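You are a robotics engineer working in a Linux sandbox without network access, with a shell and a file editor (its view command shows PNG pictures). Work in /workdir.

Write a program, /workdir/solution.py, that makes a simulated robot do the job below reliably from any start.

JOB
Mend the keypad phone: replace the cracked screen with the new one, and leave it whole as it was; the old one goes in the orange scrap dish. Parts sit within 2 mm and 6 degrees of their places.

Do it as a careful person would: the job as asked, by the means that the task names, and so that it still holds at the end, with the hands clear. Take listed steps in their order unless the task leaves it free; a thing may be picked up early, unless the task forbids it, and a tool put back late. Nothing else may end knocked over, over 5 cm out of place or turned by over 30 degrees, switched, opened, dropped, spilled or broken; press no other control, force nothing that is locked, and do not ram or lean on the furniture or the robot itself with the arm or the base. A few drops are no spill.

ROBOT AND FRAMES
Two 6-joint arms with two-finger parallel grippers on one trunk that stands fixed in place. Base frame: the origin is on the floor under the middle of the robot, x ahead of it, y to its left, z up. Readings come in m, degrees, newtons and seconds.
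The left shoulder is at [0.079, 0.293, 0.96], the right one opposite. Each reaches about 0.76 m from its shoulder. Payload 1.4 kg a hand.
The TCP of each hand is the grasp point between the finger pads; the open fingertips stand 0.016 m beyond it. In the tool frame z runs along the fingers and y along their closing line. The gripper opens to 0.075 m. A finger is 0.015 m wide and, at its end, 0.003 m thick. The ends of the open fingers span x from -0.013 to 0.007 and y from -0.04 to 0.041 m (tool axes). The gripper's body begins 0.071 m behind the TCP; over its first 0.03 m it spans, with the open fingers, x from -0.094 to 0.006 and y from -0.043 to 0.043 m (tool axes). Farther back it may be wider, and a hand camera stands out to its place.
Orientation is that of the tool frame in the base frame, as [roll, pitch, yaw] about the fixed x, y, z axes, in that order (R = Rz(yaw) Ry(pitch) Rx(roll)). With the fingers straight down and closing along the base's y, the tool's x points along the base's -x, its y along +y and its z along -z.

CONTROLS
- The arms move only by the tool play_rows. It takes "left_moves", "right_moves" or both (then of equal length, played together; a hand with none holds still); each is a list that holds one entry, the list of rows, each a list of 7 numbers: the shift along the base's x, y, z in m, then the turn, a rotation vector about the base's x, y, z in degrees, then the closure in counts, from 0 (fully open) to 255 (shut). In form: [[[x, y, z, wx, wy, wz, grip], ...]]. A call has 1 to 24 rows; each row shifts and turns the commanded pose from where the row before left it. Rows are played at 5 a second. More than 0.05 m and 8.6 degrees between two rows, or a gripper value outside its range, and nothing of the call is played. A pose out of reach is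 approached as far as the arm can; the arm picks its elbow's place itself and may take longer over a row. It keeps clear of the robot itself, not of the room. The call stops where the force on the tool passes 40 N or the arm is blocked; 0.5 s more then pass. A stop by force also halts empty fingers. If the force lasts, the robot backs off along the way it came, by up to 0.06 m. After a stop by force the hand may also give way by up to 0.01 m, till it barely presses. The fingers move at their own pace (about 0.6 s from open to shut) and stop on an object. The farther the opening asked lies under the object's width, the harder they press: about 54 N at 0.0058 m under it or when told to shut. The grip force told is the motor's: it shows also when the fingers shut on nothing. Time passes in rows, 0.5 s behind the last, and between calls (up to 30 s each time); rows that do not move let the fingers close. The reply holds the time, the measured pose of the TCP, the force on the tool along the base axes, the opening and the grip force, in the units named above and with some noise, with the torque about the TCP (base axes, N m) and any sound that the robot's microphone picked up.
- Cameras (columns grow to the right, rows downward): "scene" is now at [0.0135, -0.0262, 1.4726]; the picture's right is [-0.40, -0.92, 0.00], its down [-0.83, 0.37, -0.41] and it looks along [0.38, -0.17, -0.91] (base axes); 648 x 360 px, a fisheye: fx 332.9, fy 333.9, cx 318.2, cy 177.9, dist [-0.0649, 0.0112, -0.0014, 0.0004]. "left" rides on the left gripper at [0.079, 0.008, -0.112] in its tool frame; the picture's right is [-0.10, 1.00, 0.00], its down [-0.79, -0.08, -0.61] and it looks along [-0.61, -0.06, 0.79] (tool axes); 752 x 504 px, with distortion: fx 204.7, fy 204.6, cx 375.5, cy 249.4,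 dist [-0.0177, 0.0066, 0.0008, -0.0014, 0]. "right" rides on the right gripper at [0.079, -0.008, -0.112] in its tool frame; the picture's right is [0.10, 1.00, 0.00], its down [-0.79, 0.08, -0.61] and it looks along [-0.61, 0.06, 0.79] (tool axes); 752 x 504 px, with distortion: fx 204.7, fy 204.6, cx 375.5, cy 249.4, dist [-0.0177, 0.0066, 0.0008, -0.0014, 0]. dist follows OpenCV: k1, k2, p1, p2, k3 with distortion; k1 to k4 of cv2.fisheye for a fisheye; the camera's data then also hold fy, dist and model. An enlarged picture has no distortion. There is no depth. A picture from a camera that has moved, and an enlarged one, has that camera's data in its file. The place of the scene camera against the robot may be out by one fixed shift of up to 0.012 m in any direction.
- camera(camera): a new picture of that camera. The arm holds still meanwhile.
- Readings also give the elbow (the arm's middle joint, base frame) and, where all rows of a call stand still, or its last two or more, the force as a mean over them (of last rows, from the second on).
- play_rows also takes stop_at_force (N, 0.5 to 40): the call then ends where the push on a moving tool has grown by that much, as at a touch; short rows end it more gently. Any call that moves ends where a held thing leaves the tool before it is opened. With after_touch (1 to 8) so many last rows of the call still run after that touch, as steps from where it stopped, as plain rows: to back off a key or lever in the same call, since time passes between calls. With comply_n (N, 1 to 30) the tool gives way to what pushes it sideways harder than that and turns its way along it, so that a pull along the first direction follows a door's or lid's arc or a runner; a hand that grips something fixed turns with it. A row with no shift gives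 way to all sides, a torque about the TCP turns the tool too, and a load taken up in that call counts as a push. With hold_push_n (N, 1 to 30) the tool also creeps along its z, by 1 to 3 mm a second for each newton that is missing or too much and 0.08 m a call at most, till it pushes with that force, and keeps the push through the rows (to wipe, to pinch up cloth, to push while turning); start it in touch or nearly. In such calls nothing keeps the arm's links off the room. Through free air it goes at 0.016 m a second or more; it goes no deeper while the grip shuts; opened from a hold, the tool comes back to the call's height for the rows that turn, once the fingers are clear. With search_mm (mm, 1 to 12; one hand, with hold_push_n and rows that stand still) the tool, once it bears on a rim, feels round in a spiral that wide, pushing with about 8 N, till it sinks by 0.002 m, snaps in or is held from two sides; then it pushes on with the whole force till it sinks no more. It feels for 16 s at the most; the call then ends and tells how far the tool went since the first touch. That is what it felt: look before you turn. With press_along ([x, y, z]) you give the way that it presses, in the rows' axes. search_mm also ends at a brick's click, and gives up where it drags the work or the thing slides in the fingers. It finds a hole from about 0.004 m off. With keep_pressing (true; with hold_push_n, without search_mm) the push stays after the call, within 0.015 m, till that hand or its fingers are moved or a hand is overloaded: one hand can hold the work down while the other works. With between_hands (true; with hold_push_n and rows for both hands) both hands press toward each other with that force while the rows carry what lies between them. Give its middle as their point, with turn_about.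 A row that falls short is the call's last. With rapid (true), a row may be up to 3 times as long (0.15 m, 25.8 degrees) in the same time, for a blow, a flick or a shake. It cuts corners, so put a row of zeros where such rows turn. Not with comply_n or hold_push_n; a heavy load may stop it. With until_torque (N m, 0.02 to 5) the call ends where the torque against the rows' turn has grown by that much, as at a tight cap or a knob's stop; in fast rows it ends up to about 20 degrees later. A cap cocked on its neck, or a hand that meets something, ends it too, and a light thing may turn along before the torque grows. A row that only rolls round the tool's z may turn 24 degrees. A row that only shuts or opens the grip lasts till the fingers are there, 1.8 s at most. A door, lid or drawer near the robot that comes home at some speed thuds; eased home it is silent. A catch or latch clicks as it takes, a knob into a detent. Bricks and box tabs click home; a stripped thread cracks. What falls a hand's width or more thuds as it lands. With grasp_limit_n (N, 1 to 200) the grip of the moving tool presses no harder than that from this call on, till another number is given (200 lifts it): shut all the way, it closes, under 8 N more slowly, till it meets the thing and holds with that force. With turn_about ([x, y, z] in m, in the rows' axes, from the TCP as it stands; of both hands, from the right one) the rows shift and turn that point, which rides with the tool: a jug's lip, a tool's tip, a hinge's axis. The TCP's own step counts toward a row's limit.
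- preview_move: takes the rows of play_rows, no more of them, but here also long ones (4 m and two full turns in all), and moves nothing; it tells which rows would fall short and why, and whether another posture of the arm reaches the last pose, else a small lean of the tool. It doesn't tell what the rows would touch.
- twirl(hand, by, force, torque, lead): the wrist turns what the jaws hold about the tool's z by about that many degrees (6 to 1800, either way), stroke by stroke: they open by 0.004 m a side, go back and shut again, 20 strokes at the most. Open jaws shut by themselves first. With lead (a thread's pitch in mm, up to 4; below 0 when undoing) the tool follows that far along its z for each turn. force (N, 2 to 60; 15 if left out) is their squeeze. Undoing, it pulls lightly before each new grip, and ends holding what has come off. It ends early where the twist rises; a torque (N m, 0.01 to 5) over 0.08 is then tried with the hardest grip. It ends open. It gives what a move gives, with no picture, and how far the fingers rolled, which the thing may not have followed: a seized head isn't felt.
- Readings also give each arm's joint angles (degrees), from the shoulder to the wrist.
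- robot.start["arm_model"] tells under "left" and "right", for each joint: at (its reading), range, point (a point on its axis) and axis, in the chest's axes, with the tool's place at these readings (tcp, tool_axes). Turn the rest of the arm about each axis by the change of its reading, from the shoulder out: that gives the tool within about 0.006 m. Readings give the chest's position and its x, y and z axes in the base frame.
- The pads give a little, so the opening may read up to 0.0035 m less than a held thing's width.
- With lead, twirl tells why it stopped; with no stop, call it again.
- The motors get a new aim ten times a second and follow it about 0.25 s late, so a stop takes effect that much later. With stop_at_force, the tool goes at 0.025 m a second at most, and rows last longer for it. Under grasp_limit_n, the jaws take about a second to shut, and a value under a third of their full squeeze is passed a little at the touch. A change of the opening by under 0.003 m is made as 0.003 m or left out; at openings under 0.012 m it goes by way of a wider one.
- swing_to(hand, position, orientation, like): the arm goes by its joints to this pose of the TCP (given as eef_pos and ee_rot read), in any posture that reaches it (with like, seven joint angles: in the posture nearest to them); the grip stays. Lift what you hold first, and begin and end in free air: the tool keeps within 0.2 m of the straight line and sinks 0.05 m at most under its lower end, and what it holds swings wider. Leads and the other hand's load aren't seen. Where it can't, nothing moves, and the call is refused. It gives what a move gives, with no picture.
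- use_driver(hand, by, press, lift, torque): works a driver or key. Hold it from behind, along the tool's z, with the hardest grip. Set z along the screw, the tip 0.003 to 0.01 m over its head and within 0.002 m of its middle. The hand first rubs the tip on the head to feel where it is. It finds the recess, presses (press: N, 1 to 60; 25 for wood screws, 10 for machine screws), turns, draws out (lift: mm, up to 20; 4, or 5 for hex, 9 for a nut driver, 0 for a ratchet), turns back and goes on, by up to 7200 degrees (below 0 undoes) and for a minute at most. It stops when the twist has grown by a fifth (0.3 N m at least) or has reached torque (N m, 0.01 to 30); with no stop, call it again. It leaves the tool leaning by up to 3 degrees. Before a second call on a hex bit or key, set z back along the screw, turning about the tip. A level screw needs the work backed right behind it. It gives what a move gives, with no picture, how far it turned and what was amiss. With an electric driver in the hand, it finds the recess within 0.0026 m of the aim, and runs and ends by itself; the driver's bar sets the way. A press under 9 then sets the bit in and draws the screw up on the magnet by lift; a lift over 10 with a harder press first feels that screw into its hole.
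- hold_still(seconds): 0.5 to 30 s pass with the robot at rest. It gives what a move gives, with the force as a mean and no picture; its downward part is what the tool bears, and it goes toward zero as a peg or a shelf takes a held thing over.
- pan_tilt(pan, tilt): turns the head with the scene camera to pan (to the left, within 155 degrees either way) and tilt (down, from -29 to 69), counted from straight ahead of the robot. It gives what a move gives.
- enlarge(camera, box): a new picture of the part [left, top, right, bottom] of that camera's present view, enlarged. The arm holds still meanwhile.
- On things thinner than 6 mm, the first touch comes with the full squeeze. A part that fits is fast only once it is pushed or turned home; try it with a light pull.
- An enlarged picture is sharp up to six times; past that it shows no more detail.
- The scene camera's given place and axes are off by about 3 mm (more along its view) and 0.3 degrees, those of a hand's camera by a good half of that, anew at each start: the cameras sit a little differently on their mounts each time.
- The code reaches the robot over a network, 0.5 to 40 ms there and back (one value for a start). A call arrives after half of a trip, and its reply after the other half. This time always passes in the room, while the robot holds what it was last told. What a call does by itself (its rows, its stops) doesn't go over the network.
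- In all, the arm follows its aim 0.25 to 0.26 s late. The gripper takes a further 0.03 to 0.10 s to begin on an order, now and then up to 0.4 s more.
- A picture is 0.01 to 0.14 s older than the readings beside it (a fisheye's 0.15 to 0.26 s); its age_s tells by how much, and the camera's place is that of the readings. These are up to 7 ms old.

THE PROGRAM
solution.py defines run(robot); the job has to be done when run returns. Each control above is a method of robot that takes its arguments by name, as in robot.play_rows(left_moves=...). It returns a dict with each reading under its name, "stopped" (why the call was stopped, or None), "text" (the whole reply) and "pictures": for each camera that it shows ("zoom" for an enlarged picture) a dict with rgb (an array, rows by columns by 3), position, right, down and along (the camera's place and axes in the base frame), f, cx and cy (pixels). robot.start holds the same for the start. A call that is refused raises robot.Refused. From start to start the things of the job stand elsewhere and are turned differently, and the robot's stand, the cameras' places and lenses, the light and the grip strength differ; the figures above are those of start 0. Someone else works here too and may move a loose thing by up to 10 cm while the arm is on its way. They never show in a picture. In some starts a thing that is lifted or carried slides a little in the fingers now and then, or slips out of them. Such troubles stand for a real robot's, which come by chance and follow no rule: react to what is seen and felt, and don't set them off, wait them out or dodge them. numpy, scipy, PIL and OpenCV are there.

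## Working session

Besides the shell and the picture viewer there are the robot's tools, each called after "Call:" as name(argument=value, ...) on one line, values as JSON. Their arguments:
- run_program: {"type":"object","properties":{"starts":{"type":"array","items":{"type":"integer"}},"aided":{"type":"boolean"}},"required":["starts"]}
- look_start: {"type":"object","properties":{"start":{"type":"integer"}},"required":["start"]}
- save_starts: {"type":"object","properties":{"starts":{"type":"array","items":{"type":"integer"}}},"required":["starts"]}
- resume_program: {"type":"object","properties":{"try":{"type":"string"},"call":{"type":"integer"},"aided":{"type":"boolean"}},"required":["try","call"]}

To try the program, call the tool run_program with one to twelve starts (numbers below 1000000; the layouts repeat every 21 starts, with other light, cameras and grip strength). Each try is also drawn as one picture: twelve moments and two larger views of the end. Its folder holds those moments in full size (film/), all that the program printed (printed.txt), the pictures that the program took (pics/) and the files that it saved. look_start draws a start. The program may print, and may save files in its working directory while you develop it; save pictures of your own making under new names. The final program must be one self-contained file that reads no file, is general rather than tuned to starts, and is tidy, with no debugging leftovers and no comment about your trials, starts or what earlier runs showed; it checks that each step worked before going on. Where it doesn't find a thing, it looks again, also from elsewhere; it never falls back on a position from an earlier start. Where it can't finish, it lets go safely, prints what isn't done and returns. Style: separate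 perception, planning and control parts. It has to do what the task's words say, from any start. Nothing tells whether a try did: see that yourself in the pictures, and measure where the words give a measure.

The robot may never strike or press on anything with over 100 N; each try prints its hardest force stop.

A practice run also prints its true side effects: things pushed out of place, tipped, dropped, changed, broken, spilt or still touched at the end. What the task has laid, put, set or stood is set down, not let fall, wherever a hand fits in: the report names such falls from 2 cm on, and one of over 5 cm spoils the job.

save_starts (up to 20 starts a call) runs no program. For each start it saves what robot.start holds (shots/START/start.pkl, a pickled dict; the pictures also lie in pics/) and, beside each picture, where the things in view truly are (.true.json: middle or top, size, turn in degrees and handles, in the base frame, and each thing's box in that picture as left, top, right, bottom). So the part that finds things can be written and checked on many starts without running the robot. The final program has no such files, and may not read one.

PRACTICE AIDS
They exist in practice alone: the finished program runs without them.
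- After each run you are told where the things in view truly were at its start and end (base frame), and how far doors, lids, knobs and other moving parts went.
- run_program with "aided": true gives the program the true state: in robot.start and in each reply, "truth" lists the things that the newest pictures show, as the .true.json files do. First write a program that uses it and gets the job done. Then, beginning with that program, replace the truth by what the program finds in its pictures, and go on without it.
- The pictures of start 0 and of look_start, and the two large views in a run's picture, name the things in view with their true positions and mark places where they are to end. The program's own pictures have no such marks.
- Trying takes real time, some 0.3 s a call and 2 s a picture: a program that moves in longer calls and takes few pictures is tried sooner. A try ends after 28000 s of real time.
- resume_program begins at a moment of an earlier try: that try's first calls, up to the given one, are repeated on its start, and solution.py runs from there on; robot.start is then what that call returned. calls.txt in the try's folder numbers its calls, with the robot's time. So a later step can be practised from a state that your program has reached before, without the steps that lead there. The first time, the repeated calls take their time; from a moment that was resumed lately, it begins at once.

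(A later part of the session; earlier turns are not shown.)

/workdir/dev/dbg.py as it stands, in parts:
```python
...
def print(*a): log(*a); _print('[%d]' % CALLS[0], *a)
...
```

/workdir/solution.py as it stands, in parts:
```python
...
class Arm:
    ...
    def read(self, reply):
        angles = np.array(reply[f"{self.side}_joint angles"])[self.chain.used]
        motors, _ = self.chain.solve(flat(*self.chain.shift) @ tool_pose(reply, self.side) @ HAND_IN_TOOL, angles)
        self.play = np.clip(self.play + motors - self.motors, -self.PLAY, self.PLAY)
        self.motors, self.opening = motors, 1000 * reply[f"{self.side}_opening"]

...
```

View /tmp/m.png

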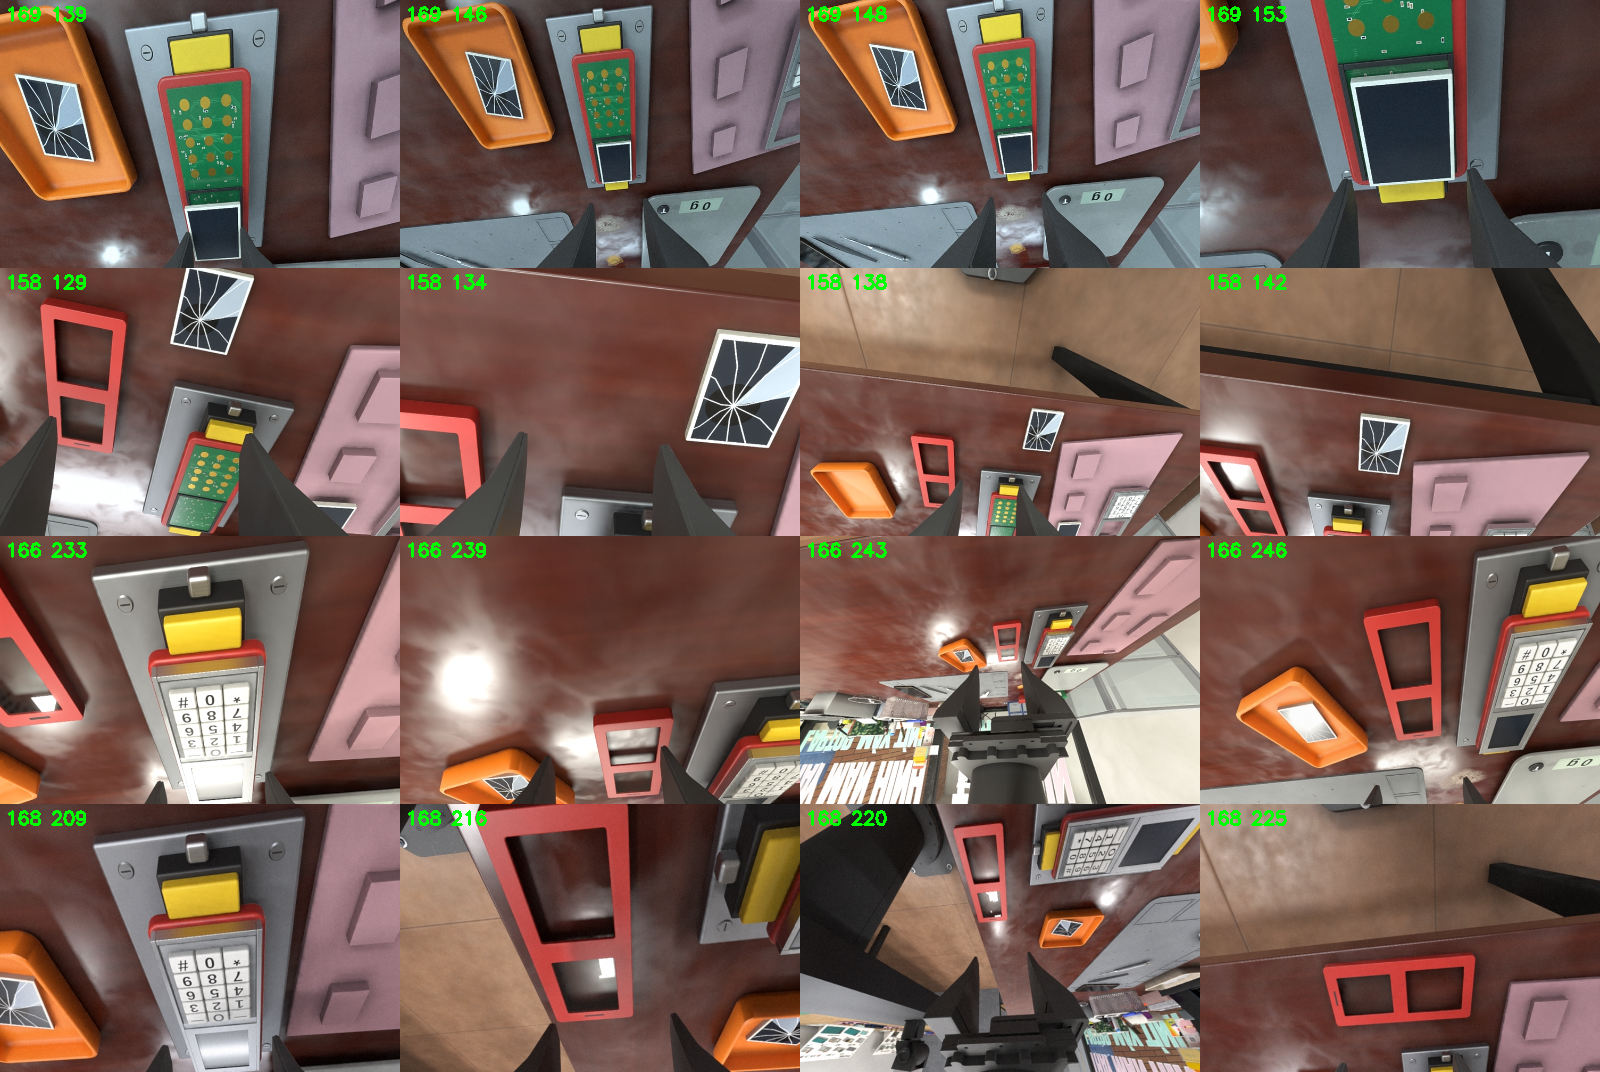

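```bash
cd /workdir && cmp solution.py dev/final_v5.py && echo identical && python -c "import ast;ast.parse(open('solution.py').read());print('parses')" && wc -l solution.py && grep -nE "open\(|truth|pickle|imwrite|\.save\(" solution.py | head; grep -nE "^(import|from) " solution.py; grep -n "^def run" solution.py
```

```text
identical
parses
1648 solution.py
9:import copy
10:import itertools
11:from dataclasses import dataclass, replace
13:import cv2
14:import numpy as np
15:from scipy.spatial.transform import Rotation
1647:def run(robot):
```

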